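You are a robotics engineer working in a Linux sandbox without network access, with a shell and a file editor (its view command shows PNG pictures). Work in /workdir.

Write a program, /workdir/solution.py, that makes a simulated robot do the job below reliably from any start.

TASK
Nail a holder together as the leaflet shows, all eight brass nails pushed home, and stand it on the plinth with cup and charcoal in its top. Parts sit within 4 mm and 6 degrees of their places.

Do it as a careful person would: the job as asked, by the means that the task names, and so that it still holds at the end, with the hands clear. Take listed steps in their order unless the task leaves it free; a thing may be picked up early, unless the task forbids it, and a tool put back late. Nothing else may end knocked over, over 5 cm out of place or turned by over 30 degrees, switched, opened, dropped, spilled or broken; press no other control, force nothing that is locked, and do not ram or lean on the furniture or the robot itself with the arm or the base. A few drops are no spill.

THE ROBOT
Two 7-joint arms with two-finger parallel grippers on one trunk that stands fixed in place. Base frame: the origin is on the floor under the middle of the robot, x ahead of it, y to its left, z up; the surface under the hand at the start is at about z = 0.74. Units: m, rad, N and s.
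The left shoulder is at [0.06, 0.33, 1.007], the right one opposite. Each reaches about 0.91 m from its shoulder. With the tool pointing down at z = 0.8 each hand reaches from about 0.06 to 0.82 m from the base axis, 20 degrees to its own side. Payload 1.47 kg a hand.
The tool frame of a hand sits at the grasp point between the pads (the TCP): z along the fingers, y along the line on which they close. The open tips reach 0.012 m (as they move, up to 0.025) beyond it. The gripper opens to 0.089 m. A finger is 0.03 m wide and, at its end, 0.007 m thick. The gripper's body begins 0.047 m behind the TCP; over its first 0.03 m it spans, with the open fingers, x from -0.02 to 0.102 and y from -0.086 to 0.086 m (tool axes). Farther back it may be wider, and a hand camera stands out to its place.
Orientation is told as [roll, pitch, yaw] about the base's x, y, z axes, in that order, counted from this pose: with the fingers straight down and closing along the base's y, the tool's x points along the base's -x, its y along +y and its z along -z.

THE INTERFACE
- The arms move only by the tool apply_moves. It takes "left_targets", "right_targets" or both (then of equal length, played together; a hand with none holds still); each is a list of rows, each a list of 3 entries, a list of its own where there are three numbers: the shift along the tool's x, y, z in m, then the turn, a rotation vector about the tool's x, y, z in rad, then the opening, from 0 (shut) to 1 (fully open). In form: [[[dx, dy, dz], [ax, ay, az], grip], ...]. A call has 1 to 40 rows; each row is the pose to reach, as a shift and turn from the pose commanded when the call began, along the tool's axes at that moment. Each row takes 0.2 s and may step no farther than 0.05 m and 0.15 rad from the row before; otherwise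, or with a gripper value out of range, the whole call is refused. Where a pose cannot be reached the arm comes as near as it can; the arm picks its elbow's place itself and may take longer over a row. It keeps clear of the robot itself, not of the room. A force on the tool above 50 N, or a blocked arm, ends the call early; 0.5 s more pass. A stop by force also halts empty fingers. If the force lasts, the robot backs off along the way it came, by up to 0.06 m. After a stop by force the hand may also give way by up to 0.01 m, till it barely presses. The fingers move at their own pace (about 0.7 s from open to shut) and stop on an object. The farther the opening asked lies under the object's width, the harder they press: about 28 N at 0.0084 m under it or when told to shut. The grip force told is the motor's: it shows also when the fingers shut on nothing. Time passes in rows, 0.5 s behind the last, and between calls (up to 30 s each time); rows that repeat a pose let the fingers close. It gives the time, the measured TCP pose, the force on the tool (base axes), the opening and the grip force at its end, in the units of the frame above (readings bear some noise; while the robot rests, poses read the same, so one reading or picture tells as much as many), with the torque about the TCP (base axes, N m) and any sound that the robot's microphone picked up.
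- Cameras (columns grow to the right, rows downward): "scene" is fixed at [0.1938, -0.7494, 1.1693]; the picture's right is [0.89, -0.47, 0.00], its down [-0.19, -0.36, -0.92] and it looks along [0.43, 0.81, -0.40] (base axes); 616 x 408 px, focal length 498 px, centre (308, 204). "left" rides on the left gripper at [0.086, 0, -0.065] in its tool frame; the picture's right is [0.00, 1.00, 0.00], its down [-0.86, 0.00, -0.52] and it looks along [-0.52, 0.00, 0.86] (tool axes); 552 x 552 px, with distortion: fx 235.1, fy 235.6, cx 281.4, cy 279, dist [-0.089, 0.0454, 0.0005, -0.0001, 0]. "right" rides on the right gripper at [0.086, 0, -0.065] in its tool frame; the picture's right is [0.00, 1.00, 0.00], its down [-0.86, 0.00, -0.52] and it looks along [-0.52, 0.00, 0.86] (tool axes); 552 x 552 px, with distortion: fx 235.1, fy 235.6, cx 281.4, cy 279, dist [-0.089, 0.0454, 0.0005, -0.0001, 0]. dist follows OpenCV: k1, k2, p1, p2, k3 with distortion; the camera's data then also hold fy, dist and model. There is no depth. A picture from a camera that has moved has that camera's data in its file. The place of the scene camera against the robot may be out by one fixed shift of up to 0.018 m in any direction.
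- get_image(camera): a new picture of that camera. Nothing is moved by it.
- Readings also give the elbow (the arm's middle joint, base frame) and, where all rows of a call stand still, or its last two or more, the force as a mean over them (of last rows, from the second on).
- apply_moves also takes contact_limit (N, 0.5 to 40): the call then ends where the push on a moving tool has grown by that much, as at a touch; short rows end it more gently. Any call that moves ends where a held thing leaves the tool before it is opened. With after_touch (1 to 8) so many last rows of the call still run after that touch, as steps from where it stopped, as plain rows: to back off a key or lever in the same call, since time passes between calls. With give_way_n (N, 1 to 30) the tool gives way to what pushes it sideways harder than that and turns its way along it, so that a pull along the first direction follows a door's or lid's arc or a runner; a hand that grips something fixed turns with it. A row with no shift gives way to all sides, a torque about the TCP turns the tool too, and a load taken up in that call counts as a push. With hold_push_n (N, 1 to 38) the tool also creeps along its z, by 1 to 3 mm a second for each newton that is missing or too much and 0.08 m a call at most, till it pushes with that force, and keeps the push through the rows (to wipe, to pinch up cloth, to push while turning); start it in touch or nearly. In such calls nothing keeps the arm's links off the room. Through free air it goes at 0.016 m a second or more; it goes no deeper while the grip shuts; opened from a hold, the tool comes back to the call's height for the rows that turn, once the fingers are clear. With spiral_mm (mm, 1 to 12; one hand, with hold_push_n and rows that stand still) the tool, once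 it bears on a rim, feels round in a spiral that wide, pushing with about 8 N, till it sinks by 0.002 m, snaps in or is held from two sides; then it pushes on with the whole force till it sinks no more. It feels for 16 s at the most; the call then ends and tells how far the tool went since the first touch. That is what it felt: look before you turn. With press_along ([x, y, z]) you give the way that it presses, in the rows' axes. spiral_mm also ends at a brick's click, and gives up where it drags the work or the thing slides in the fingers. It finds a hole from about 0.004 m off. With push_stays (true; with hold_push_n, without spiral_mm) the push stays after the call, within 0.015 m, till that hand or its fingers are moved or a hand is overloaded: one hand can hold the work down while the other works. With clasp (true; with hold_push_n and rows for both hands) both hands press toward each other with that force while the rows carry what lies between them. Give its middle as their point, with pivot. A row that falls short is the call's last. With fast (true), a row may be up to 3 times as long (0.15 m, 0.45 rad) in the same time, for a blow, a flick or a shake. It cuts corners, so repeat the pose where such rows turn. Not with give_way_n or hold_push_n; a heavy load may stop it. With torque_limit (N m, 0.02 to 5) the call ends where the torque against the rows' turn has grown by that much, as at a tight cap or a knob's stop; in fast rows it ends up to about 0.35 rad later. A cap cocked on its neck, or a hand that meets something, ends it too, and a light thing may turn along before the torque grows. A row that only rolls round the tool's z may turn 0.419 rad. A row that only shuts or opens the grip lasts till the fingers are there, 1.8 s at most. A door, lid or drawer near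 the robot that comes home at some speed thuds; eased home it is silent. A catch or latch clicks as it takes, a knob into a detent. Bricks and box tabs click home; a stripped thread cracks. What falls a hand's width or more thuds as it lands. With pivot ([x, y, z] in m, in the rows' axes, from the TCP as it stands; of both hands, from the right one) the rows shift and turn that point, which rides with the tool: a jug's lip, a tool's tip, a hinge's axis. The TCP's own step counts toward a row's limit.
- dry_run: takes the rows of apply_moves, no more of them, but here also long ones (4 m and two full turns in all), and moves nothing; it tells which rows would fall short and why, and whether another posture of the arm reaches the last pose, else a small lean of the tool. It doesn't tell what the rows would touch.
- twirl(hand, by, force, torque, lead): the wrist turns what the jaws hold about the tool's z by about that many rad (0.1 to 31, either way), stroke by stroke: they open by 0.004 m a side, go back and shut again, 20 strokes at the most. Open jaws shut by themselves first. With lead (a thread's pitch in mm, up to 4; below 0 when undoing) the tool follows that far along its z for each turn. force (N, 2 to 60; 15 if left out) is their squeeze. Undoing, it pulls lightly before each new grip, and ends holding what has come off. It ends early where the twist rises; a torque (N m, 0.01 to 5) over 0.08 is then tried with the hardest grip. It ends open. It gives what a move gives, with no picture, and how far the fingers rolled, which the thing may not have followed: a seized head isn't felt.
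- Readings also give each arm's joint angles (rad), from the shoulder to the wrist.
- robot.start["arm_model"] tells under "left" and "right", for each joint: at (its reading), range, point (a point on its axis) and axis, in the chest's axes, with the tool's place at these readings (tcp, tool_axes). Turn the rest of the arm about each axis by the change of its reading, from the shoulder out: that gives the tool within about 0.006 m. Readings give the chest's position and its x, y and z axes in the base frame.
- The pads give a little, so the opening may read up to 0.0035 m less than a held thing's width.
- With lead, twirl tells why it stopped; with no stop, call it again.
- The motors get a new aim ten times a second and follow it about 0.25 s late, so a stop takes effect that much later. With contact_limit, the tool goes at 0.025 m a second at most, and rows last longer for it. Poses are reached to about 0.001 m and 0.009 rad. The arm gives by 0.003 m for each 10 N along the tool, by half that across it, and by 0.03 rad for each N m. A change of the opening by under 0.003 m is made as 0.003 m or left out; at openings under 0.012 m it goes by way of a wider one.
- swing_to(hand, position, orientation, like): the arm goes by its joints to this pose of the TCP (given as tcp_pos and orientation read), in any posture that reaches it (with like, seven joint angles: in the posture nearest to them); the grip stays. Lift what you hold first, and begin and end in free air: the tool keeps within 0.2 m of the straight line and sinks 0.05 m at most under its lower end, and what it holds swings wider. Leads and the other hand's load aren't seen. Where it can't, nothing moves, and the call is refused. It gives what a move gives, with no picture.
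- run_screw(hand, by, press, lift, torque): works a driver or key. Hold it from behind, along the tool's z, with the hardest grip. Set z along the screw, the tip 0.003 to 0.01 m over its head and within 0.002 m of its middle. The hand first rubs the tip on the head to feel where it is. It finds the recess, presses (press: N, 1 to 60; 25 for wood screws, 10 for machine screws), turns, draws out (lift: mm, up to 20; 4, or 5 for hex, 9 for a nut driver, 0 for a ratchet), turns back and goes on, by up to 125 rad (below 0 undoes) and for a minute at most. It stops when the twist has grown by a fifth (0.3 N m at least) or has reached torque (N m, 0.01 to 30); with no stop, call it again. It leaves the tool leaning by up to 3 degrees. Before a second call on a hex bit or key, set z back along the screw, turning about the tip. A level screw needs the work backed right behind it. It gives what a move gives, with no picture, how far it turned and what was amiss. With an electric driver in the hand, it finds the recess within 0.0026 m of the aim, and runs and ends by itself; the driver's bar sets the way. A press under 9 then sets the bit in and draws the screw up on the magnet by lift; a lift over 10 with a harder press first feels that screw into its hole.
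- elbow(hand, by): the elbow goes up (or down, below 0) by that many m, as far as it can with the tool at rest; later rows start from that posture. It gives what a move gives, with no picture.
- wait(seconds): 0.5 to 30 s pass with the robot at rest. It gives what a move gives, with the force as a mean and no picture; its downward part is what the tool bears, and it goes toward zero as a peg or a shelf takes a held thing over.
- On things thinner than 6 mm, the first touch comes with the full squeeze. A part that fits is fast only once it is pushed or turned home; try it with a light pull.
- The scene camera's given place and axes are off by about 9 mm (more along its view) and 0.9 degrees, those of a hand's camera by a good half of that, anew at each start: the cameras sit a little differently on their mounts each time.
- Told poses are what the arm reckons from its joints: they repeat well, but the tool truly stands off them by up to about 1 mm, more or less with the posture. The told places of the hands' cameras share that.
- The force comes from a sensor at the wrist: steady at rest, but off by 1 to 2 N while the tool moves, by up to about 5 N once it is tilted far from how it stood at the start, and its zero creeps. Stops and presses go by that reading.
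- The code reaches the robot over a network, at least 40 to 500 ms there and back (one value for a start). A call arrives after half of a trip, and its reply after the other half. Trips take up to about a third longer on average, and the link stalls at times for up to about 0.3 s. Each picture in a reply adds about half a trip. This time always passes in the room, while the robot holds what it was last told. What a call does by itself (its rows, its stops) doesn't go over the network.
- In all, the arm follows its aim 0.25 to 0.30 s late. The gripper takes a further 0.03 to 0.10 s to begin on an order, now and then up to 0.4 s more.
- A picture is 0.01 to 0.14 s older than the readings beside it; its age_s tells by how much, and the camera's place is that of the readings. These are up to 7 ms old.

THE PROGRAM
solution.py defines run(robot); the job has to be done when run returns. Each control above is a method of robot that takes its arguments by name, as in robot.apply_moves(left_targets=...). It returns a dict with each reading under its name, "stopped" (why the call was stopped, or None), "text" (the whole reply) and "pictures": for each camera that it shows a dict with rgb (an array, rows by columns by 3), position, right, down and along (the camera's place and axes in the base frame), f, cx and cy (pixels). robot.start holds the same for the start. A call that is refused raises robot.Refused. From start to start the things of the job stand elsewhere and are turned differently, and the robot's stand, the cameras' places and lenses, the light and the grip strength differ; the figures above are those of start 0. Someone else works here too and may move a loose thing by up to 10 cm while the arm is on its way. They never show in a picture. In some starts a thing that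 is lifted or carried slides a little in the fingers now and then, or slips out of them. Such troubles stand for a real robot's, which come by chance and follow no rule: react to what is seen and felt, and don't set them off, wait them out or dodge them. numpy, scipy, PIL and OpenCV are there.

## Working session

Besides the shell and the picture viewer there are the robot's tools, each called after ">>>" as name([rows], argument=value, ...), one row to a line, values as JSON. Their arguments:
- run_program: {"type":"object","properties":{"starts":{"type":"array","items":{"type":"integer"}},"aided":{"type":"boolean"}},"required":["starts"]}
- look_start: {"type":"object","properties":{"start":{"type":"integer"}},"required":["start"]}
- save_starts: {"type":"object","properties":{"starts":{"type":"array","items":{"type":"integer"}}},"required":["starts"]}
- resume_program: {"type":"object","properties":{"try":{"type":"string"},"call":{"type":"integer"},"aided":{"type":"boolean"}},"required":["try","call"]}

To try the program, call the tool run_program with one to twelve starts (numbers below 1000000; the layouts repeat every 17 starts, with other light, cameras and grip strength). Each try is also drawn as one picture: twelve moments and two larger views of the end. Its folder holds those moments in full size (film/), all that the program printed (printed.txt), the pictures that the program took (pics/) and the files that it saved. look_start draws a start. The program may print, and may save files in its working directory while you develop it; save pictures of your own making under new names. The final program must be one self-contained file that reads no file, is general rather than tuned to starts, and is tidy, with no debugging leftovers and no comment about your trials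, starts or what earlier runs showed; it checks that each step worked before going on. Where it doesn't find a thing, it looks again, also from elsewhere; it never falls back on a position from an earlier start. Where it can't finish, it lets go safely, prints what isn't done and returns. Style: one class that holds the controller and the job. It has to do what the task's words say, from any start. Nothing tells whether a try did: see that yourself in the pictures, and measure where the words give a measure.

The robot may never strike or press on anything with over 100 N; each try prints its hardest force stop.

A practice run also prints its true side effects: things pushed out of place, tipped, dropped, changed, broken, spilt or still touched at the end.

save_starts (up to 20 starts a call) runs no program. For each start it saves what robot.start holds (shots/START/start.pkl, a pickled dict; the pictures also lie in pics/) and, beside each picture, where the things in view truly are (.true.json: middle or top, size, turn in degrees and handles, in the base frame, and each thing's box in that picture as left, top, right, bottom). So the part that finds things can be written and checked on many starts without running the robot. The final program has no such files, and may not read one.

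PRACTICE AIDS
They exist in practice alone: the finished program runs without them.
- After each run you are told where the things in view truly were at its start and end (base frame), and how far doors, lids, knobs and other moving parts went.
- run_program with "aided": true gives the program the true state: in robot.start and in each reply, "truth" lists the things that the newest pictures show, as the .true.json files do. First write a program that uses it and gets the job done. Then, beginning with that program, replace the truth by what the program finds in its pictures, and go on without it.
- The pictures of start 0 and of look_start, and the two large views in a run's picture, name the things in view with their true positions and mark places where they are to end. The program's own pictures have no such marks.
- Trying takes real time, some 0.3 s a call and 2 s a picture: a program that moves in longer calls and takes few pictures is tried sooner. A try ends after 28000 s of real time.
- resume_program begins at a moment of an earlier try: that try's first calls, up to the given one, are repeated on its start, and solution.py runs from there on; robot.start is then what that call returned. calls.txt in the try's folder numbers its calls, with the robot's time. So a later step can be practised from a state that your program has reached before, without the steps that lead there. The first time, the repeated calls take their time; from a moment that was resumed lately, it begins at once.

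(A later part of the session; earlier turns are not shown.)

```bash
cd /workdir && cat src/i_carry.py src/j_work.py dev/x_all.py dev/hooks.py dev/build.py
```

```text
    # Taking, passing and putting

    def refit(self, item, views, spread, frame=None, tilts=(0,)):
        """Corrects a thing's pose from the views. Tells whether they show it there."""
        loads = [self.held(hand) for hand, load in self.load.items() if load and load.name != item.name]
        around = solids_of(self.others(item.name, "table") + loads)
        if item.shape is NAIL:
            screens = grown(around, MM) if item.name in self.things else []
            patches = [patch_of(view, carry(item.pose, NAIL_BALLS[:, :3]), 11 * MM, screens) for view in views]
            steps = itertools.product(*[both_ways(3 * MM, 6 * MM) if far > 5 * MM else [0] for far in spread[:3]], [0], tilts, [0])
            pose, agreement = fit_nail(patches, [nudged(item.pose, step, frame) for step in steps], spread, frame)
        else:
            fits = []
            for step in np.vstack([np.zeros(6), self.chance.normal(0, 0.6, (23, 6)) * spread]):
                fits.append(fit_pose(views, item.shape, nudged(item.pose, step, frame), spread, around, (12, 8, 5, 3, 2, 1.5), frame))
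                pose, agreement, _ = max(fits, key=lambda fit: fit[1])
                if agreement > 0.9 - 0.02 * len(fits) and sum(close(fit[0], pose, MM, DEG) for fit in fits) > 2:
                    break
        self.log("refit", item.name, agreement, pose, "by", (pose[:3, 3] - item.pose[:3, 3]) @ (np.eye(4) if frame is None else frame)[:3, :3] / MM, rotvec(pose @ inverse(item.pose)) @ (np.eye(4) if frame is None else frame)[:3, :3] / DEG, item.shape is NAIL or len(fits))  #dev
        if agreement > 0.45:
            item.pose = pose
        return agreement > 0.45

    def confirm(self, item, views, spread):
        if not self.refit(item, views, spread):
            item.lost = True
            raise Trouble(f"the {item.name} isn't where it was")

    def held(self, hand):
        load = self.load[hand]
        return thing(load.name, load.shape, self.measured(hand) @ load.pose)

    def measure_load(self, hand, views, spread=None, pivot=(0, 0, 0.02), tilts=(0,)):
        """Corrects how a load sits in a hand, by shifts along the tool's axes and turns about them at a pivot."""
        item, tool = self.held(hand), self.measured(hand)
        if not self.refit(item, views, spread or (PINCHED if self.width(hand) < 0.02 else SPANNED), tool @ shift(*pivot), tilts):
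            raise Trouble(f"the {item.name} isn't to be seen in the {hand} hand")
        self.load[hand].pose = inverse(tool) @ item.pose

    def reach(self, hand, tool, force=5, slack=2.5 * MM):
        """Feels its way to a pose, and goes back if it meets something before."""
        start = self.aim[hand]
        if not self.move(hand, tool, slack + 3 * MM, contact_limit=force) and not close(self.aim[hand], tool, slack, 0.05):
            self.move(hand, start)
            raise Trouble(f"the {hand} hand met something")

    def grasp(self, hand, item, grip):
        width = self.set_fingers(hand, grip.width - grip.play - 8 * MM)
        if abs(width - grip.width) > grip.play:
            self.set_fingers(hand, grip.opening)
            raise Trouble(f"the {hand} hand missed the {item.name}")
        pose = inverse(self.measured(hand)) @ item.pose @ grip.tool
        load = self.load[hand] = thing(item.name, item.shape, shift(pose[0, 3], 0, pose[2, 3]) @ inverse(grip.tool))
        load.width, load.grip = width, grip

    def let_go(self, hand):
        load, self.load[hand] = self.load[hand], None
        self.set_fingers(hand, load.grip.release)

    def hover(self, hand, tool, least, opening=None):
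        """Takes a hand close to a pose, with a straight way left. Gives the shift from that pose."""
        self.make_way(OTHER[hand], tool)
        pose = self.clear_of(hand, tool, 10 * MM, least, opening)
        self.travel(hand, pose, tool)
        return pose @ inverse(tool)

    def take(self, item, way):
        hand, grip = way.hand, way.grip
        item.pose = way.pose
        self.set_fingers(hand, WIDE_OPEN)
        offset = self.hover(hand, item.pose @ grip.tool, 0.04, grip.opening)
        self.confirm(item, [self.picture(hand)], LYING)
        tool = item.pose @ grip.tool
        self.opening[hand] = grip.opening
        self.move(hand, offset @ tool)
        if item.shape is NAIL:
            self.reach(hand, shift(z=-3 * MM) @ tool, 3, 5 * MM)
        else:
            self.reach(hand, tool)
        self.grasp(hand, item, grip)
        del self.things[item.name]
        self.move(hand, self.clear_of(hand, tool, 10 * MM, 0.04), contact_limit=15)

    def hand_over(self, giver, grip):
        taker, load = OTHER[giver], self.load[giver]
        if load.shape is not NAIL:
            self.measure_load(giver, [self.picture(giver)])
        near = grip.tool @ shift(z=-0.02 - 0.45 * load.size)
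        far = near @ shift(x=-0.075, z=-0.03)
        pose = self.meeting(giver, grip, far)
        self.set_fingers(taker, grip.opening)
        self.make_way(taker, pose)
        self.travel(giver, pose, pose @ shift(z=-0.07))
        item = self.held(giver)
        self.travel(taker, item.pose @ far, item.pose @ grip.tool)
        views = [self.picture(taker)]
        self.move(taker, item.pose @ near)
        self.measure_load(giver, views + [self.picture(taker)], [0.01] * 3 + [0] * 3 if item.shape is NAIL else LOOSE)
        item = self.held(giver)
        self.move(taker, item.pose @ near)
        self.reach(taker, item.pose @ grip.tool, 4, 3 * MM)
        self.grasp(taker, item, grip)
        self.let_go(giver)
        self.move(giver, pose @ shift(z=-0.07))

    def fetch(self, item, targets):
        """Gets a thing into a hand so that it can be brought to one of the (cost, pose) targets. Gives the hand and that pose."""
        for _ in range(3):
            ways = self.choose(item, targets, item.kind.grips)
            if ways:
                pick, put = ways
                self.log("fetch", item.name, pick.hand, pick.cost, put.hand, put.cost, put.pose @ put.grip.tool @ DOWN)  #dev
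                if not self.load[pick.hand]:
                    self.take(item, pick)
                if put.hand != pick.hand:
                    self.hand_over(pick.hand, put.grip)
                return put.hand, put.pose
            item = self.set_aside(item)
        raise Trouble(f"there is no way to hold the {item.name}")

    def set_aside(self, item):
        """Lays a thing on a free part of the table that is easy to reach."""
        jig = self.things["jig"].pose
        spots = carry(jig, at_height(ground_grid(TABLE[0] + 0.04, TABLE[1] - 0.04, 0.01), 0.005)).reshape(-1, 3)
        room = gaps(spots, self.others(item.name, "table")) - min(item.size, 0.08)
        costs = np.where(room > 0.015, 15 * norm(spots[:, :2] - (0.42, -0.08)) + 150 * np.maximum(0.04 - room, 0), np.inf)
        targets = []
        while len(targets) < 32 and costs.min() < np.inf:
            spot = spots[costs.argmin()]
            targets += [(costs.min(), shift(*spot[:2], TABLE_TOP) @ turn(z=yaw * DEG) @ item.kind.rests[-1]) for yaw in range(0, 360, 45)]
            costs[norm(spots - spot) < 0.07] = np.inf
        ways = self.choose(item, targets, self.rough_grips(item) if item.name in self.things else [], np.inf)
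        if not ways:
            raise Trouble(f"there is no way to shift the {item.name}")
        pick, put = ways
        self.log("aside", item.name, pick.hand, pick.cost, put.cost, put.pose)  #dev
        if not self.load[pick.hand]:
            self.take(item, pick)
        tool = put.pose @ inverse(self.load[put.hand].pose)
        self.hover(put.hand, tool, 0.03)
        return self.set_down(put.hand, tool, 25 * MM)

    def set_down(self, hand, tool, slack):
        """Lowers a load till it bears on something near a pose, and lets it go there."""
        load, start = self.load[hand], self.aim[hand]
        touched = not self.move(hand, shift(z=-slack - 4 * MM) @ tool, 2 * slack + 6 * MM, contact_limit=10 if load.size > 0.07 else 4)
        if not touched or not close(self.aim[hand], tool, slack, 0.1):
            self.move(hand, start)
            raise Trouble(f"the {load.name} doesn't come to rest where it should")
        item = self.note(load.name, load.shape, self.aim[hand] @ load.pose)
        self.let_go(hand)
        self.move(hand, self.clear_of(hand, self.aim[hand], AIR, 0.05), contact_limit=10)
        if self.room(hand, [self.aim[hand]], WIDE_OPEN)[0] > 5 * MM:
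            self.set_fingers(hand, WIDE_OPEN)
        return item

    def base_in(self, views, base):
        """Where the views show a thing that something is put on. The jig stays, so it only tells how the arm is off."""
        if base.kind:
            self.confirm(base, views, LYING)
            return base.pose
        around = solids_of(self.others(base.name, "table") + [self.held(hand) for hand in OTHER if self.load[hand]])
        pose, agreement, _ = fit_pose(views, base.shape, base.pose, SLIGHT, around, (10, 7, 5, 3, 2, 1.5))
        self.log("base", agreement, inverse(base.pose) @ pose)  #dev
        return pose if agreement > 0.45 else base.pose

    def place(self, name, base, *places):
        """Brings a thing to any of its places on a base."""
        base = self.things[base]
        hand, target = self.fetch(self.things.get(name) or self.load[LEFT] or self.load[RIGHT], [(0, base.pose @ place) for place in places])
        load, place = self.load[hand], inverse(base.pose) @ target
        offset = self.hover(hand, target @ inverse(load.pose), 0.02)
        views = [self.picture(hand)]
        self.measure_load(hand, views)
        seen = self.base_in(views, base)
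        tool = seen @ place @ inverse(load.pose)
        self.move(hand, shift(z=-5 * MM) @ offset @ tool)
        item = self.set_down(hand, tool, 3.5 * MM)
        views = [self.picture(hand)]
        seen = self.base_in(views, base)
        pose, agreement, _ = fit_pose(views, item.shape, seen @ place, SEATED, solids_of(self.others(name, "table")), (4, 3, 2, 1.5))
        self.log("sits", name, agreement, inverse(seen @ place) @ pose)  #dev
        item.pose = pose
        if agreement < 0.6:
            self.confirm(item, views, LOOSE)
        if not close(item.pose, seen @ place, 3 * MM, 4 * DEG):
            raise Trouble(f"the {name} doesn't sit in its place")

    # Nailing

    def set_nail(self, name, hole):
        """Sticks a nail through a hole of a keyhole panel into the side panel under it."""
        panel = self.things[name]
        mouth = panel.pose @ shift(*hole) @ OVER
        if not (self.load[LEFT] or self.load[RIGHT] or self.loose_nails()):
            if not self.locate_nails(self.sweep(), *(self.things["jig"].pose[:2, 3] + TABLE)):
                raise Trouble("no more nails are to be seen")
        nail = self.load[LEFT] or self.load[RIGHT] or min(self.loose_nails(), key=lambda item: (
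            gaps(carry(item.pose, [[-0.03, 0, 0]]), self.others(item.name, "table"))[0] + self.chance.uniform(0, 0.02)))
        hand, target = self.fetch(nail, [(1.5 * abs(np.cos(yaw)), mouth @ turn(z=yaw) @ shift(z=-7 * MM)) for yaw in np.arange(0, 360, 30) * DEG])
        load, mouth = self.load[hand], placed(target, mouth[:3, 3])
        inward = shift(*-7 * MM * np.sign(hole[1]) * panel.pose[:3, 1])

        def at(depth):
            return mouth @ shift(z=depth * MM - NAIL_LENGTH) @ inverse(load.pose)

        self.make_way(OTHER[hand], at(16))
        self.travel(hand, inward @ at(-10), at(16))
        if self.move(hand, inward @ at(8), 18 * MM, 0.6 * MM, contact_limit=3):
            raise Trouble("a nail doesn't stand out of the fingers")
        touch = self.measured(hand)
        self.move(hand, self.aim[hand] @ shift(z=-4 * MM))
        view = self.picture(hand)
        self.confirm(panel, [view], SEATED)
        point, darkness = hole_in(view, placed(mouth, carry(panel.pose, hole)))
        self.log("hole", (point - carry(panel.pose, hole)) / MM, darkness)  #dev
        if darkness < 0.05:
            raise Trouble("a nail hole isn't to be seen")
        mouth = placed(mouth, point)
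        load.pose = load.pose @ shift(z=-carry(inverse(mouth) @ touch @ load.pose, NAIL_POINT)[2])
        self.measure_load(hand, [view], [0.01, 0.002, 0, 0.01, 0.005, 0], carry(load.pose, NAIL_POINT), both_ways(0.2, 0.35, 0.5))
        self.log("in hand", load.pose, "nominal", inverse(load.grip.tool))  #dev
        self.move(hand, at(-3))
        if not self.move(hand, at(5), 8 * MM, 0.7 * MM, contact_limit=3) and not close(self.aim[hand], at(5), 2.5 * MM, 0.05):
            raise Trouble("a nail missed its hole")
        self.move(hand, at(19), 14 * MM, 0.8 * MM, contact_limit=16)
        self.log("pushed to", (inverse(mouth) @ self.held(hand).pose)[:3, 3] / MM + (0, 0, 20), self.force(hand))  #dev
        if not close(self.measured(hand), at(17), 7 * MM, 0.05):
            self.move(hand, at(-25))
            raise Trouble("a nail doesn't go into the side panel")
        self.let_go(hand)
        self.standing = hand, placed(turn_between(self.aim[hand][:3, 2], mouth[:3, 2]) @ self.aim[hand], point)

    def nail(self, name, hole):
        """Sets a nail and presses on it with the shut finger tips till it snaps home."""
        if not self.standing:
            self.set_nail(name, hole)
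        hand, mouth = self.standing

        def at(height):
            return mouth @ shift(z=-height * MM - tip_reach(0))

        self.make_way(OTHER[hand], at(0))
        self.travel(hand, at(21), at(0))
        self.set_fingers(hand, 0)
        self.move(hand, at(-22), 37 * MM, contact_limit=38)
        home, height = "snap" in self.readings["text"], -(inverse(at(0)) @ self.measured(hand))[2, 3]
        self.log("pressed to", height / MM, self.force(hand))  #dev
        self.move(hand, at(30))
        if home or height < 2 * HEAD_HALF + MM:
            self.standing = None
        if not home:
            raise Trouble("a nail doesn't go home")

    def join(self, name, panel, *parts):
        """Takes a nailed panel and the parts under it as one thing from now on."""
        self.note(name, KINDS[name].shape, self.things.pop(panel).pose @ inverse(FACE_PLACE))
        for part in parts:
            del self.things[part]

    # The job

    def recover(self):
        """Gets the hands into free air on their own sides, and finds what is lost."""
        for hand in sorted(OTHER, key=lambda hand: bool(self.load[hand])):
            self.withdraw(hand)
        for hand in (LEFT, RIGHT, LEFT):
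            with contextlib.suppress(Trouble):
                self.make_way(hand, shift(0.45, 0, TABLE_TOP + 0.15) @ DOWN)
        for item in [item for item in self.things.values() if item.lost]:
            if item.shape is NAIL:
                del self.things[item.name]
            else:
                self.find_again(item)

    def persist(self, step, *arguments):
        """Does a step, and again with more variety as long as it runs into trouble."""
        for self.variety in range(TRIES):
            try:
                if self.variety:
                    self.recover()
                return step(*arguments)
            except Trouble:
                self.log("TROUBLE", sys.exc_info()[1])  #dev
                if self.variety == TRIES - 1:
                    raise

    def steps(self):
        def nailing(panel):
            return [(f"push nail {number} home in {panel}", self.nail, panel, hole) for number, hole in enumerate(HOLES, 1)]

        half = turn(z=np.pi)
        return [("find the things", self.survey),
                ("stand side panel 1 in bay A", self.place, "side panel 1", "jig", BAY_A @ SIDE_PLACES[1]),
                ("stand side panel 2 in bay A", self.place, "side panel 2", "jig", BAY_A @ SIDE_PLACES[0]),
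                ("lay keyhole panel 1 on", self.place, "keyhole panel 1", "jig", BAY_A @ FACE_PLACE),
                *nailing("keyhole panel 1"),
                ("", self.join, "trough", "keyhole panel 1", "side panel 1", "side panel 2"),
                ("turn it over into bay B", self.place, "trough", "jig", BAY_B @ OVER),
                ("lay keyhole panel 2 on", self.place, "keyhole panel 2", "jig", BAY_B @ FACE_PLACE),
                *nailing("keyhole panel 2"),
                ("", self.join, "holder", "keyhole panel 2", "trough"),
                ("stand the holder on the plinth", self.place, "holder", "plinth", ON_PLINTH, half @ ON_PLINTH),
                ("hang the cup in the holder", self.place, "cup", "holder", CUP_PLACE, CUP_PLACE @ half),
                ("lay the charcoal in the cup", self.place, "charcoal", "cup", shift(z=MM), shift(z=MM) @ half)]
def run(robot):
    self=_job(robot)
    try:
        self.done=globals().get("_DONE") or getattr(self,"done",0)
        for name,step,*a in self.steps()[self.done:]:
            self.log('=== STEP',name)
            self.persist(step,*a); self.done+=1; self.save('after '+name)
        print('ALL DONE')
    except Trouble as e: print('FAILED',name,e)
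    except Exception: print(name,_tb.format_exc()[-500:])
    print('real',round(_time.time()-_T0),'cpu',round(_time.process_time()))


import warnings; warnings.simplefilter('ignore')
import pickle as _pk, time as _time, sys, traceback as _tb
np.set_printoptions(suppress=True, linewidth=250)
_LOG = open('log.txt', 'w'); _T0 = _time.time(); _N = [0]
def _fmt(a):
    if isinstance(a, np.ndarray):
        if a.shape == (4, 4): return '<%s %s>' % (_fmt((a[:3, 3] / MM).round(1)), _fmt((Rotation.from_matrix(a[:3, :3]).as_euler('xyz') / DEG).round(1)))
        return '[' + ' '.join('%g' % round(float(x), 4) for x in a.ravel()) + ']'
    if isinstance(a, (float, np.floating)): return '%g' % round(float(a), 4)
    return str(a)
def _log(self, *a):
    _LOG.write('#%d %.0fs ' % (getattr(self.robot, 'n', 0), self.readings['clock']) + ' '.join(_fmt(x) for x in a) + '\n'); _LOG.flush()
def _trace(self, tag, hand):
    r = self.readings; m = self.measured(hand)
    extra = [l for l in r['text'].splitlines() if not l.startswith(('left_', 'right_', 'clock', 'chest', 'left joints', 'right joints'))]
    self.log('  .', tag, hand[0], m @ DOWN, 'e', ((m[:3, 3] - self.aim[hand][:3, 3]) / MM).round(1), 'F', self.force(hand), 'w', round(self.width(hand) / MM, 1), r[hand + '_finger_force'], *(['q', self.joints(hand).round(1)] if tag == 'swing' else []), *[e.replace('the force on the tool changed by as much as was asked; the commanded pose now lies on the row\'s line, as far along as the tool got', 'CONTACT') for e in extra])
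def _keep(self, hand, picture, view):
    p = dict(picture); p.update(cam=hand, name=sys._getframe(2).f_code.co_name + '<' + sys._getframe(3).f_code.co_name, camera=view.camera, tool=view.tool, width=view.width, truth=self.robot.truth, call=self.robot.n, aim=dict(self.aim), widths={h: self.width(h) for h in OTHER},
             things={k: v.pose for k, v in self.things.items()}, load={h: (l.name, l.pose) if l else None for h, l in self.load.items()})
    _pk.dump(p, open('p%03d.pkl' % _N[0], 'wb')); view.n = _N[0]; self.log('  . pic', _N[0], hand[0], p['name']); _N[0] += 1
Job.log, Job.trace, Job.keep = _log, _trace, _keep
class _Spy:
    def __init__(s, robot): s.r = robot; s.start = robot.start; s.Refused = robot.Refused; s.n = 0; s.truth = None
    def __getattr__(s, name):
        def call(**k):
            out = getattr(s.r, name)(**k)
            s.n += 1
            if name == 'get_image': s.truth = out.get('truth')
            return out
        return call
import io as _io, base64 as _b64
def _named():
    d = {k: v for k, v in globals().items() if isinstance(v, SimpleNamespace) and k.isupper()}
    for k, v in KINDS.items():
        d['kind ' + k] = v
        for i, g in enumerate(v.grips): d['grip %s %d' % (k, i)] = g
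    return d
def _save(self, label):
    ids = {id(v): k for k, v in _named().items()}
    class P(_pk.Pickler):
        def persistent_id(s, o): return ids.get(id(o))
    with open('state%04d.pkl' % self.robot.n, 'wb') as f: P(f).dump({k: v for k, v in vars(self).items() if k != 'robot'})
    self.log('=== STATE', self.robot.n, label)
def _restore(self, text, n):
    names = _named()
    class U(_pk.Unpickler):
        def persistent_load(s, k): return names[k]
    vars(self).update(U(_io.BytesIO(_b64.b64decode(text))).load()); self.robot.n = n
Job.save = _save
def _job(robot):
    if '_STATE' not in globals(): return Job(_Spy(robot))
    self = Job.__new__(Job); self.robot = _Spy(robot); _restore(self, *_STATE); return self
import glob,sys,base64
src=''.join(open(f).read() for f in sorted(glob.glob('/workdir/src/[a-z]_*.py')))
if len(sys.argv)>1 and sys.argv[1]=='final':
    src=''.join(l for l in src.splitlines(True) if not l.rstrip().endswith('#dev'))
else:
    src+=open('/workdir/dev/hooks.py').read()
    for f in sys.argv[1:]:
        if f.endswith('.pkl'): src+='_STATE = (%r, %d)\n'%(base64.b64encode(open(f,'rb').read()).decode(),int(f[-8:-4]))
        else: src+=open(f).read()
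open('/workdir/solution.py','w').write(src); compile(src,'solution.py','exec'); print('built',len(src.splitlines()))
```

```bash
cd /workdir && cat dev/lib.py dev/x_swing.py dev/L; grep -h "refused" runs/017_start*/log.txt | cut -c1-330 | awk 'NR%6==1' | head -20
```

```text
import glob,pickle,sys,time,os
for f in sorted(glob.glob('/workdir/src/[a-z]_*.py')): pass
exec(''.join(open(f).read() for f in sorted(glob.glob('/workdir/src/[a-z]_*.py'))))
np.set_printoptions(suppress=True,linewidth=200)
def load(run): return [pickle.load(open(f,'rb')) for f in sorted(glob.glob(run+'/p[0-9]*.pkl'))]
def overlay(view,items,S=600,pad=15,gamma=0.7,others=(),window=None,spacing=2*MM):
    uv=[]; sol=sum((solids_at(s,p) for s,p in items),[])+list(others)
    for s,p in items:
        sm=edge_samples(s,spacing); i=visible_edges(view,sm,p,sol); uv.append(project(view,carry(p,sm.points[i])))
    uv=np.vstack(uv) if uv else np.zeros((0,2))
    if window is not None: c=np.array(window[:2]); h=window[2]
    elif len(uv): c=(uv.min(0)+uv.max(0))/2; h=(uv.max(0)-uv.min(0)).max()/2+pad
    else: c=np.array([276,276]); h=276
    k=S/(2*h); im=cv2.warpAffine((255*(view.rgb[:,:,::-1]/255.)**gamma).astype(np.uint8),np.array([[k,0,-(c[0]-h)*k],[0,k,-(c[1]-h)*k]]),(S,S),flags=cv2.INTER_CUBIC)
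    for q in (uv-c+h)*k: cv2.circle(im,(int(q[0]*8),int(q[1]*8)),7,(255,255,0),-1,cv2.LINE_AA,3)
    return im
def sheet(ims,cols,name='tmp/m.png',labels=None):
    ims=[np.ascontiguousarray(i) for i in ims]
    if labels is not None:
        for i,l in zip(ims,labels): cv2.putText(i,str(l),(4,16),0,0.5,(0,255,255),1,cv2.LINE_AA)
    H=max(i.shape[0] for i in ims); W=max(i.shape[1] for i in ims)
    ims=[cv2.copyMakeBorder(i,0,H-i.shape[0],0,W-i.shape[1],0) for i in ims]
    while len(ims)%cols: ims.append(np.zeros_like(ims[0]))
    cv2.imwrite('/workdir/'+name,np.vstack([np.hstack(ims[i:i+cols]) for i in range(0,len(ims),cols)]))
def shapefit(make,par,pose,views,spread,mount=None,reaches=(5,4,3,2,2,1.5,1.5),perview=False,others=(),pspread=3.0):
    names=list(par); p0=np.array([par[n] for n in names],float); n=len(names)
    base=make(**par); sm=edge_samples(base,2*MM); E=base.edges[sm.edge]
    sp=np.r_[spread,[pspread*MM]*n,[0.005]*3+[0.01]*3 if mount is not None else [1e-7]*6,([0.0003]*3+[0.001]*3)*len(views) if perview else []]
    x=np.zeros(len(sp)); cams=[v.camera.copy() for v in views]; cache={}
    def shp(x):
        key=x[6:6+n].tobytes()
        if key not in cache: cache[key]=make(**dict(zip(names,p0+x[6:6+n]/MM)))
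        return cache[key]
    def pts(x):
        C=shp(x).corners; return carry(pose@nudge(x),C[E[:,0]]*(1-sm.part)+C[E[:,1]]*sm.part)
    def cam(x,k): return cams[k]@nudge(x[6+n:12+n])@(nudge(x[12+n+6*k:]) if perview else np.eye(4))
    for reach in reaches:
        P=pts(x); T=pose@nudge(x); obs=[]; sm.points=carry(inverse(T),P)
        for k,v in enumerate(views):
            v.camera=cam(x,k); i=visible_edges(v,sm,T,solids_at(shp(x),T)+list(others))
            if len(i): obs.append((k,i)+find_edges(v,P[i],sm.along[i]@T[:3,:3].T,reach))
        def mis(x):
            P=pts(x); return np.concatenate([dot(project(views[k],P[i],cam(x,k))-f,a) for k,i,f,a,w in obs])
        w=np.concatenate([o[4] for o in obs]); x=solve(mis,w,sp,reach*0.6,x); r=mis(x)
    print('n',len(r),'score',(w*np.exp(-r*r)).mean().round(3),'med',np.median(abs(r[w>0.5])).round(3))
    for k,v in enumerate(views): v.camera=cam(x,k)
    out={k:round(float(v),2) for k,v in zip(names,p0+x[6:6+n]/MM)}; T=pose@nudge(x)
    print(out,(T[:3,3]/MM).round(1),(rotvec(T)/DEG).round(2)); 
    if mount is not None: print('mount',(x[6+n:12+n]*1000).round(2))
    return out,T
MOUNT = shift(0.0868, 0.0007, -0.0643) @ turn(y=-31.1 * DEG) @ turn(z=90 * DEG)
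def survey_run(s): return sorted(glob.glob('/workdir/runs/00[567]_start%d'%s))[-1]
def all_truth(P):
    out=[]
    for p in P:
        for t in p['truth'] or []:
            if not any(t['name']==u['name'] and norm(np.array(t['centre'])-u['centre'])<0.004 for u in out): out.append(t)
    return out
def view_of(p,corr=None,margin=None):
    v=make_view(p,inverse(p['tool'])@told_camera(p),inverse(told_camera(p))@p['camera'] if corr is None else corr,p['width'],(margin or 2.5)*MM); v.hand=p['cam']
    if 'widths' in p: o=OTHER[v.hand]; v.partner=solids_of([hand_at(p['aim'][o],p['widths'][o])])
    return v
def survey(s):
    P=load(survey_run(s)); C=pickle.load(open('/workdir/tmp/cal.pkl','rb'))[s]
    return [view_of(p,C[p['cam']][1]) for p in P],C[LEFT][0],all_truth(P)
def true_things(T,J):
    o=[('jig',JIG,J)]
    for t in T:
        c=t['centre']; B=shift(c[0],c[1],0.74); y=t.get('yaw',0)*DEG; n=t['name']
        if n=='small plinth': o.append(('plinth',PLINTH,B@turn(z=y)))
        if n=='tin cup': o.append(('cup',CUP,B@turn(z=y)))
        if n=='charcoal tablet': o.append(('charcoal',CHARCOAL,B))
        if n=='nail block': o.append(('nail block',NAIL_BLOCK,B@turn(z=y+np.pi/2)))
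        if n=='slotted block': o.append(('slotted',SLOTTED_BLOCK,B@turn(z=y)))
        if n=='panel rest': o.append(('rack',RACK,B@turn(z=y+np.pi/2)))
        if n=='leaflet': o.append(('leaflet',LEAFLET,B@turn(z=y+np.pi/2)@shift(-0.0975)))
        if n=='drilled side panel': o.append(('side',SIDE_PANEL,B@turn(z=y+np.pi)@SIDE_REST))
        if n=='drilled keyhole panel': o.append(('face',FACE_PANEL,B@turn(z=y+np.pi)@FACE_REST))
    return o
def known_solids(s,V,J,T):
    O=true_things(T,J)
    if not any(o[0]=='leaflet' for o in O):
        c=J[:2,3]; p=search(V,LEAFLET,shift(z=0.74),c+(0.05,-0.15),c+(0.25,0.15),np.arange(-10,11,2)*DEG,1,5*MM)[0][1]
        O.append(('leaflet',LEAFLET,fit_pose(V,LEAFLET,p,[0.01,0.01,0.001,0.002,0.002,0.1],solids_at(JIG,J))[0]))
    return O,sum((solids_at(o[1],o[2]) for o in O),[])
class _Fake:
    def __init__(s,n): s.start=pickle.load(open('/workdir/shots/%d/start.pkl'%n,'rb'))
def offline_job(s):
    self=Job(_Fake(s)); O=pickle.load(open('/workdir/tmp/O%d.pkl'%s,'rb')); n={}
    SH={'jig':JIG,'plinth':PLINTH,'cup':CUP,'charcoal':CHARCOAL,'nail block':NAIL_BLOCK,'slotted':SLOTTED_BLOCK,'rack':RACK,'leaflet':LEAFLET,'side':SIDE_PANEL,'face':FACE_PANEL}
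    for k,p in O:
        n[k]=n.get(k,0)+1
        self.note({'side':'side panel %d'%n[k],'face':'keyhole panel %d'%n[k],'slotted':'slotted block'}.get(k,k),SH[k],p)
    self.note('borders',BORDERS,self.things['jig'].pose)
    for i,p in enumerate(pickle.load(open('/workdir/tmp/N%d.pkl'%s,'rb'))): self.note('nail %d'%(i+1),NAIL,p)
    return self
Job.log=lambda *a:None
def eul(p): return '%s %s'%((p[:3,3]/MM).round(),(Rotation.from_matrix((p@DOWN)[:3,:3]).as_euler('xyz')/DEG).round())
def restored(path):
    import io
    d = {k: v for k, v in globals().items() if isinstance(v, SimpleNamespace) and k.isupper()}
    for k, v in KINDS.items():
        d['kind ' + k] = v
        for i, g in enumerate(v.grips): d['grip %s %d' % (k, i)] = g
    class U(pickle.Unpickler):
        def persistent_load(s, k): return d[k]
    self = Job.__new__(Job); vars(self).update(U(open(path,'rb')).load()); return self
def run(robot):
    self=_job(robot); rng=np.random.default_rng(int(abs(robot.start['left_tcp_pos'][0])*1e4)); D=[]
    jig=self.find_jig(); self.note("borders", BORDERS, jig)
    self.note("unseen", union(box((-300, 400), (-600, 600), (0, 110)), moved(LEAFLET, shift(0.1))), jig)
    for hand in OTHER:
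        o=OTHER[hand]
        try: self.travel(o, shift(0.25, SIDE[o]*0.72, 1.1)@turn(z=np.pi)@DOWN)
        except Trouble as e: print(e)
        n=0
        for k in range(3000):
            if n>=45 or len(D)>(150 if hand==LEFT else 300): break
            a=rng.uniform(-np.pi,np.pi); lean=rng.choice([0,0,0.5,1.0,1.5])
            pose=shift(rng.uniform(0.22,0.55),SIDE[hand]*rng.uniform(-0.1,0.5),rng.uniform(0.9,1.05))@turn(lean*np.cos(a),lean*np.sin(a))@turn(z=rng.uniform(-np.pi,np.pi))@DOWN
            Q=postures_for(self.arm[hand],pose)
            if not len(Q): continue
            c=self.awkwardness(hand,Q)+rng.uniform(0,1,len(Q))+ rng.normal(0,0.7)*np.cos(Q[:,4])
            if c.min()>5: continue
            q=Q[c.argmin()]; q0=self.joints(hand)
            if self.room(hand,[pose])[0]<0.04: continue
            try: self.swing(hand,pose,q); ok=1; n+=1
            except self.robot.Refused: ok=0
            except Trouble: ok=2
            D.append(dict(hand=hand,q0=q0,q=q,got=self.joints(hand),ok=ok,t=self.readings['clock'],room=self.room(hand,forward(self.arm[hand],np.linspace(q0,q,20))[0]).min()))
            _pk.dump((self.arm,D),open('swings.pkl','wb'))
    print(len(D),sum(d['ok']==0 for d in D))
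#!/bin/bash
awk -v a=$2 -v b=$3 '{n=substr($1,2)+0; if(n>=a&&n<=b)print}' /workdir/runs/$1/log.txt | sed 's/it found no way there; nothing moved//; s/   \. / /' | sed "s/the force on the tool changed by as much as was asked/CONTACT/; s/; the commanded pose.*//" | cut -c1-${4:-210}
#97 216s refused it found no way there; nothing moved <[430.4 68.4 905.7] [-0 -3.4 0.1]> [81 29.9648]
#160 370s refused it found no way there; nothing moved <[440.6 -93.5 1180.6] [-65.9 42.7 164.9]> [81 81]
#160 370s refused it found no way there; nothing moved <[513.7 -160.8 1232.2] [-43.6 63.8 -177.7]> [81 81]
#161 375s refused it found no way there; nothing moved <[513.7 -160.8 1232.2] [-43.6 63.8 -177.7]> [81 81]
#161 375s refused it found no way there; nothing moved <[447.3 -83.2 1240.2] [-61.9 46.5 165.3]> [81 81]
#162 382s refused it found no way there; nothing moved <[336.6 -76.6 1319.8] [-6.7 77.4 -127.2]> [81 81]
#162 382s refused it found no way there; nothing moved <[372.5 -140.5 1530.7] [83.9 42.6 -42.9]> [81 81]
#163 386s refused it found no way there; nothing moved <[416.2 -8.9 1388.2] [-106.3 86.5 134.6]> [81 81]
#164 396s refused it found no way there; nothing moved <[342.9 -11.9 1019.5] [-20.8 43.1 -104.5]> [81 81]
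#165 398s refused it found no way there; nothing moved <[414.7 -34 1507.6] [84.1 42.7 -31.8]> [81 81]
#166 401s refused it found no way there; nothing moved <[427.5 -3.2 1528.4] [97.4 36.5 -23.1]> [81 81]
#166 401s refused it found no way there; nothing moved <[365.3 -8.5 1624.4] [95.9 34.1 -19.5]> [81 81]
#33 82s refused it found no way there; nothing moved <[532.5 253.4 1114.1] [54.4 22.4 -131.2]> [28.5847 81]
#34 87s refused it found no way there; nothing moved <[578.5 257.7 1153.1] [58.9 27 -125.8]> [39.9418 53.5542]
#35 90s refused it found no way there; nothing moved <[459.7 273.9 1222.5] [58.9 27 -125.9]> [39.9418 81]
#36 95s refused it found no way there; nothing moved <[463 279.1 1271.9] [64.2 30.1 -120.3]> [78.7382 81]
#37 100s refused it found no way there; nothing moved <[582.1 264 1201.9] [64.2 30.1 -120.3]> [81 52.778]
#37 100s refused it found no way there; nothing moved <[548.7 278.7 1247.9] [67.8 33 -115.2]> [81 81]
#38 107s refused it found no way there; nothing moved <[554.4 289 1285.2] [71.9 35.4 -109.5]> [81 81]
```

```bash
cd /workdir && for s in 0 4 2 12 5 6 8 16; do echo "== $s"; grep -h "TROUBLE\|=== STEP" runs/017_start$s/log.txt | cut -c1-120 | uniq -f2 | tail -22; done
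```

```text
== 0
#0 0s === STEP find the things
#26 42s === STEP stand side panel 1 in bay A
#43 109s === STEP stand side panel 2 in bay A
#61 151s === STEP lay keyhole panel 1 on
#77 183s === STEP push nail 1 home in keyhole panel 1
#107 257s === STEP push nail 2 home in keyhole panel 1
#139 333s === STEP push nail 3 home in keyhole panel 1
#142 342s TROUBLE the nail 1 isn't where it was
#176 426s === STEP push nail 4 home in keyhole panel 1
#218 530s === STEP 
#218 530s === STEP turn it over into bay B
#249 605s TROUBLE the trough doesn't come to rest where it should
== 4
#0 0s === STEP find the things
#25 36s === STEP stand side panel 1 in bay A
#41 99s === STEP stand side panel 2 in bay A
#59 138s === STEP lay keyhole panel 1 on
#75 169s === STEP push nail 1 home in keyhole panel 1
#111 253s === STEP push nail 2 home in keyhole panel 1
#150 340s === STEP push nail 3 home in keyhole panel 1
#160 370s TROUBLE the right arm finds no free way
== 2
#0 0s === STEP find the things
#25 42s === STEP stand side panel 1 in bay A
#33 92s TROUBLE the side panel 1 slipped out of the left hand
#65 145s TROUBLE the side panel 1 isn't to be seen
== 12
#0 0s === STEP find the things
#25 37s === STEP stand side panel 1 in bay A
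#42 100s === STEP stand side panel 2 in bay A
#60 138s === STEP lay keyhole panel 1 on
#76 165s === STEP push nail 1 home in keyhole panel 1
#76 165s TROUBLE there is no way to shift the nail 4
#126 335s TROUBLE a nail missed its hole
== 5
#0 0s === STEP find the things
#25 43s === STEP stand side panel 1 in bay A
#41 107s === STEP stand side panel 2 in bay A
#59 149s === STEP lay keyhole panel 1 on
#75 181s === STEP push nail 1 home in keyhole panel 1
#75 181s TROUBLE there is no way to shift the nail 9
== 6
#0 0s === STEP find the things
#25 37s === STEP stand side panel 1 in bay A
#34 87s TROUBLE the left arm finds no free way
== 8
#0 0s === STEP find the things
#25 38s === STEP stand side panel 1 in bay A
#41 100s === STEP stand side panel 2 in bay A
#59 137s === STEP lay keyhole panel 1 on
#75 167s === STEP push nail 1 home in keyhole panel 1
#107 238s TROUBLE a nail missed its hole
== 16
#0 0s === STEP find the things
#25 38s === STEP stand side panel 1 in bay A
#42 101s === STEP stand side panel 2 in bay A
#60 139s === STEP lay keyhole panel 1 on
#76 167s === STEP push nail 1 home in keyhole panel 1
#98 209s TROUBLE a nail hole isn't to be seen
#114 249s === STEP push nail 2 home in keyhole panel 1
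#155 355s TROUBLE a nail missed its hole
```

```bash
cd /workdir && dev/L 017_start6 25 38 200 | uniq -f2 | head -50; echo; dev/L 017_start4 150 162 200 | uniq -f2 | head -40
```

```text
#25 37s pic 12 r look<survey
#25 37s calibrated right 0.7651 <[434.2 70.1 740] [0 -0 -0]> <[-5.5 1.9 0.5] [0 -0.1 0.5]>
#25 37s calibrated left 0.7661 <[432.9 70 740] [-0 0 -0]> <[-1.8 -1 0.5] [-0.4 0.1 0.4]>
#25 37s located keyhole panel 1 0.7709 <[438 430.4 763.5] [-0 0 0.4]>
#25 37s located keyhole panel 2 0.7407 <[439.3 305.6 763.8] [-0 -0 0.5]>
#25 37s located side panel 1 0.6005 <[300.8 375.8 780] [-0 -3.5 75.6]>
#25 37s located side panel 2 0.5554 <[254 388.1 780] [-0 -3.5 75.4]>
#25 37s located plinth 0.5228 <[435.4 -163.6 740.1] [-0 -0 77.9]>
#25 37s located nail block 0.6559 <[312.5 -220.2 740.4] [-0 -0 0]>
#25 37s located cup 0.5103 <[443.8 -294.9 740.4] [0 -0 31.1]>
#25 37s located charcoal 0.518 <[274.3 -35.6 740.4] [0 -0 4.1]>
#25 37s nail 0.2591 0.9238 <[235.3 -42.2 744.5] [-138.6 90 0]>
#25 37s nail 0.2555 0.9297 <[626.5 -275.1 744.5] [-135.7 90 0]>
#25 37s nail 0.2477 0.9425 <[255.5 83.2 744.5] [152.3 90 0]>
#25 37s nail 0.2388 0.9307 <[259.4 32.7 744.5] [-50.2 90 0]>
#25 37s nail 0.2357 0.9329 <[291.7 -119.8 744.5] [-6.1 90 0]>
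#25 37s nail 0.2221 0.8707 <[283.8 -389.5 744.5] [-113.4 90 0]>
#25 37s nail 0.2143 0.94 <[315.1 -341.2 744.5] [-85.5 90 0]>
#25 37s nail 0.2009 0.8866 <[370 -426.7 744.5] [114.2 90 0]>
#25 37s === STATE 25 after find the things
#25 37s === STEP stand side panel 1 in bay A
#25 37s fetch side panel 1 left 2.2869 left 0.1779 <[433 182.8 836.2] [0 -0 -175.3]>
#26 69s swing l <[556.9 362.9 1090.1] [53.6 29.1 -130.9]> e [-0.4 0.1 -0.6] F [-0.3 0.1 -0.7] w 88.8 0 q [0.4 -0.5 -0.4 2.5 1 0.3 -0.4]
#27 72s swing l <[300.3 373.6 853.9] [0 3.7 -104.4]> e [0 -0.2 -0.3] F [-0.1 0 -0.2] w 88.8 0 q [1.4 -0.4 -1.2 2.6 2.5 -0.9 -1.2]
#28 72s pic 13 l take<fetch
#28 72s refit side panel 1 0.8514 <[300.3 375.6 780.2] [-0 -3.5 75.1]> by [-0.4842 -0.2648 0.1191] [-0.0014 0.0019 -0.4323] 9
#29 74s move l <[299.8 373.3 854.4] [0 3.6 -104.9]> e [0 -0.2 0.1] F [-0.2 0 -0.4] w 23.6 0
#30 77s move l <[299.8 373.9 814.6] [0 3.6 -104.9]> e [0 0.4 0.3] F [-0.3 -0.1 -0.3] w 23.6 0
#31 78s move l <[299.8 374 814.6] [0 3.6 -104.9]> e [0 0.5 0.3] F [-0.7 -0.1 -0.3] w 7.6 28.1
#32 80s move l <[300 373.8 854.3] [0 3.6 -104.9]> e [0.2 0.3 0] F [-0.4 -0.1 -0.5] w 7.6 28
#33 82s move l <[299.7 373.7 859.4] [0 3.6 -104.9]> e [-0.1 0.2 0.1] F [-0.4 0 -0.5] w 7.6 28.1
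#33 82s refused  <[572 247 1104.1] [54.4 22.4 -131.2]> [28.5847 58.2429]
#33 82s refused  <[532.5 253.4 1114.1] [54.4 22.4 -131.2]> [28.5847 81]
#33 82s refused  <[532.5 253.4 1174.1] [54.4 22.4 -131.2]> [28.5847 81]
#33 82s refused  <[453.6 266.3 1174.1] [54.4 22.4 -131.2]> [28.5847 81]
#33 82s refused  <[473.3 263.1 1254.1] [54.4 22.4 -131.2]> [28.5847 81]
#33 82s refused  <[433.5 182.9 991.5] [0 -0 -175.3]> [28.5847 76.2737]
#34 87s swing l <[299.6 373.9 910.2] [0 3.6 -104.9]> e [0.2 0 0.6] F [-0.4 -0.2 -0.9] w 7.6 27.7 q [1.2 -0.5 -1 2.5 2.5 -1.1 -1.2]
#34 87s refused  <[572 247 1104.1] [54.4 22.4 -131.2]> [39.9418 58.2429]
#34 87s refused  <[578.5 257.7 1153.1] [58.9 27 -125.8]> [39.9418 53.5542]
#34 87s refused  <[538.9 263.3 1163.1] [58.9 27 -125.8]> [39.9418 81]
#34 87s refused  <[538.9 263.3 1223.1] [58.9 27 -125.8]> [39.9418 81]
#34 87s TROUBLE the left arm finds no free way
#35 90s swing r <[420.4 -300.7 960.1] [0.1 0.1 -134.9]> e [0.4 -0.7 0.1] F [0.2 0 -0.6] w 88.8 0 q [0.1 -0.4 -0 2.4 -0 1.1 -0.7]
#35 90s fetch side panel 1 left 0 left 0.1779 <[433 182.8 836.2] [0 -0 -175.3]>
#35 90s refused  <[578.5 257.2 1152.5] [58.9 27 -125.9]> [39.9418 53.4917]
#35 90s refused  <[538.9 262.7 1162.5] [58.9 27 -125.9]> [39.9418 81]
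#35 90s refused  <[538.9 262.7 1222.5] [58.9 27 -125.9]> [39.9418 81]
#35 90s refused  <[459.7 273.9 1222.5] [58.9 27 -125.9]> [39.9418 81]
#35 90s refused  <[479.5 271.1 1302.5] [58.9 27 -125.9]> [39.9418 81]

#150 340s move l <[429.6 128.4 887.8] [0.1 3.6 179.9]> e [0.6 -0.2 -1] F [0.2 0 -0.3] w 0 22.4
#150 340s === STATE 150 after push nail 2 home in keyhole panel 1
#150 340s === STEP push nail 3 home in keyhole panel 1
#150 340s fetch nail 3 right 10.6003 left 1.5355 <[531.7 53.2 868.2] [0.2 3.4 -179.8]>
#151 346s move r <[355.2 -160 946.2] [21 -42.9 75.4]> e [-0.3 0.2 -0.1] F [0.3 0.1 -0.2] w 88.4 0
#152 350s swing r <[303 -301 807.1] [10 -0 -16.3]> e [-0.3 0.1 0] F [0 0.2 -0.3] w 88.4 0.2 q [1.6 -0.6 -1.4 2.6 2.4 -0.7 1.2]
#153 350s pic 30 r take<fetch
#153 350s refit nail 3 0.9635 <[283.1 -290.9 744.5] [-179.8 90 163.6]> by [0.2037 -0.0346 -0.0296] [0.0015 0.0052 -0.2555] True
#154 352s move r <[303.2 -301.2 807.2] [10 -0 -16.6]> e [-0.3 -0 0.2] F [0.1 0 -0.2] w 8.3 0
#155 355s move r <[303.4 -301.1 766.3] [10 -0 -16.6]> e [-0.1 0.1 2.3] F [-0.2 -0.2 0.5] w 8.3 0.2 stopped in row 9 (right hand): CONTACT
#156 356s move r <[303.4 -301.1 766.3] [10 -0 -16.6]> e [-0.1 0.1 0] F [-0.2 -0.1 0.2] w 2 23.9
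#157 358s move r <[303.5 -301 807.2] [10 -0 -16.6]> e [0 0.2 0.2] F [-0.4 0 -0.2] w 2 23.7
#158 364s move l <[429.4 128.6 887.7] [0 3.6 179.9]> e [0.4 -0 -1.1] F [0.2 -0.2 -0.2] w 16 0.1
#159 366s swing l <[420.2 300.1 959.8] [-0.1 -0 -179.9]> e [0.2 0.1 -0.2] F [0.3 0 0.1] w 16 0 q [0.1 -0.4 0 2.4 -0 1.1 0.1]
#159 366s refused  <[342.9 -11.9 959.5] [-20.8 43.1 -104.5]> [28.8044 81]
#159 366s refused  <[496.4 -161.1 1012.5] [-53.8 -17.8 124.1]> [28.8044 81]
#160 370s swing r <[458.7 -175.6 1022.8] [-53.7 -17.9 124.1]> e [-0.4 -0 0.3] F [0.6 -0.1 0.2] w 2 24.2 q [1.6 -1 -0.9 2.5 2 -0.5 -0.7]
#160 370s refused  <[342.9 -11.9 959.5] [-20.8 43.1 -104.5]> [81 81]
#160 370s refused  <[474.6 -72.3 1170.6] [-65.9 42.7 164.9]> [81 81]
#160 370s refused  <[440.6 -93.5 1180.6] [-65.9 42.7 164.9]> [81 81]
#160 370s refused  <[440.6 -93.5 1240.6] [-65.9 42.7 164.9]> [81 81]
#160 370s refused  <[372.7 -135.7 1240.6] [-65.9 42.7 164.9]> [81 81]
#160 370s refused  <[389.6 -125.1 1320.6] [-65.9 42.7 164.9]> [81 81]
#160 370s refused  <[287.7 -188.5 1340.6] [-65.9 42.7 164.9]> [81 81]
#160 370s TROUBLE the right arm finds no free way
#160 370s refused  <[420 -300 960] [-0 0 -90]> [81 81]
#160 370s refused  <[513.7 -160.8 1232.2] [-43.6 63.8 -177.7]> [81 81]
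#160 370s refused  <[476.2 -174.8 1242.2] [-43.6 63.8 -177.7]> [81 81]
#160 370s refused  <[476.2 -174.8 1302.2] [-43.6 63.8 -177.7]> [81 81]
#160 370s refused  <[401.3 -202.7 1302.2] [-43.6 63.8 -177.7]> [81 81]
#160 370s refused  <[420 -195.7 1382.2] [-43.6 63.8 -177.7]> [81 81]
#160 370s refused  <[307.6 -237.7 1402.2] [-43.6 63.8 -177.7]> [81 81]
#161 375s swing r <[458.5 -175.6 1072.9] [-53.7 -17.8 124.1]> e [-0.5 0.2 0.5] F [0.3 -0.5 0.3] w 2 23.4 q [1.7 -1 -0.8 2.3 2.1 -0.7 -0.8]
#161 375s refused  <[513.7 -160.8 1232.2] [-43.6 63.8 -177.7]> [81 81]
#161 375s refused  <[517.6 -158.4 1290] [-50.9 70.1 173.6]> [81 81]
#161 375s refused  <[480.2 -172.5 1300] [-50.9 70.1 173.6]> [81 81]
#161 375s fetch nail 3 right 0 left 1.5388 <[531.7 53.2 868.2] [-0.2 -3.4 0.2]>
#161 375s refused  <[342.9 -11.9 899.5] [-20.8 43.1 -104.5]> [81 46.9839]
#161 375s refused  <[481.1 -61.7 1170.2] [-61.9 46.5 165.3]> [81 81]
#161 375s refused  <[447.3 -83.2 1180.2] [-61.9 46.5 165.3]> [81 81]
```

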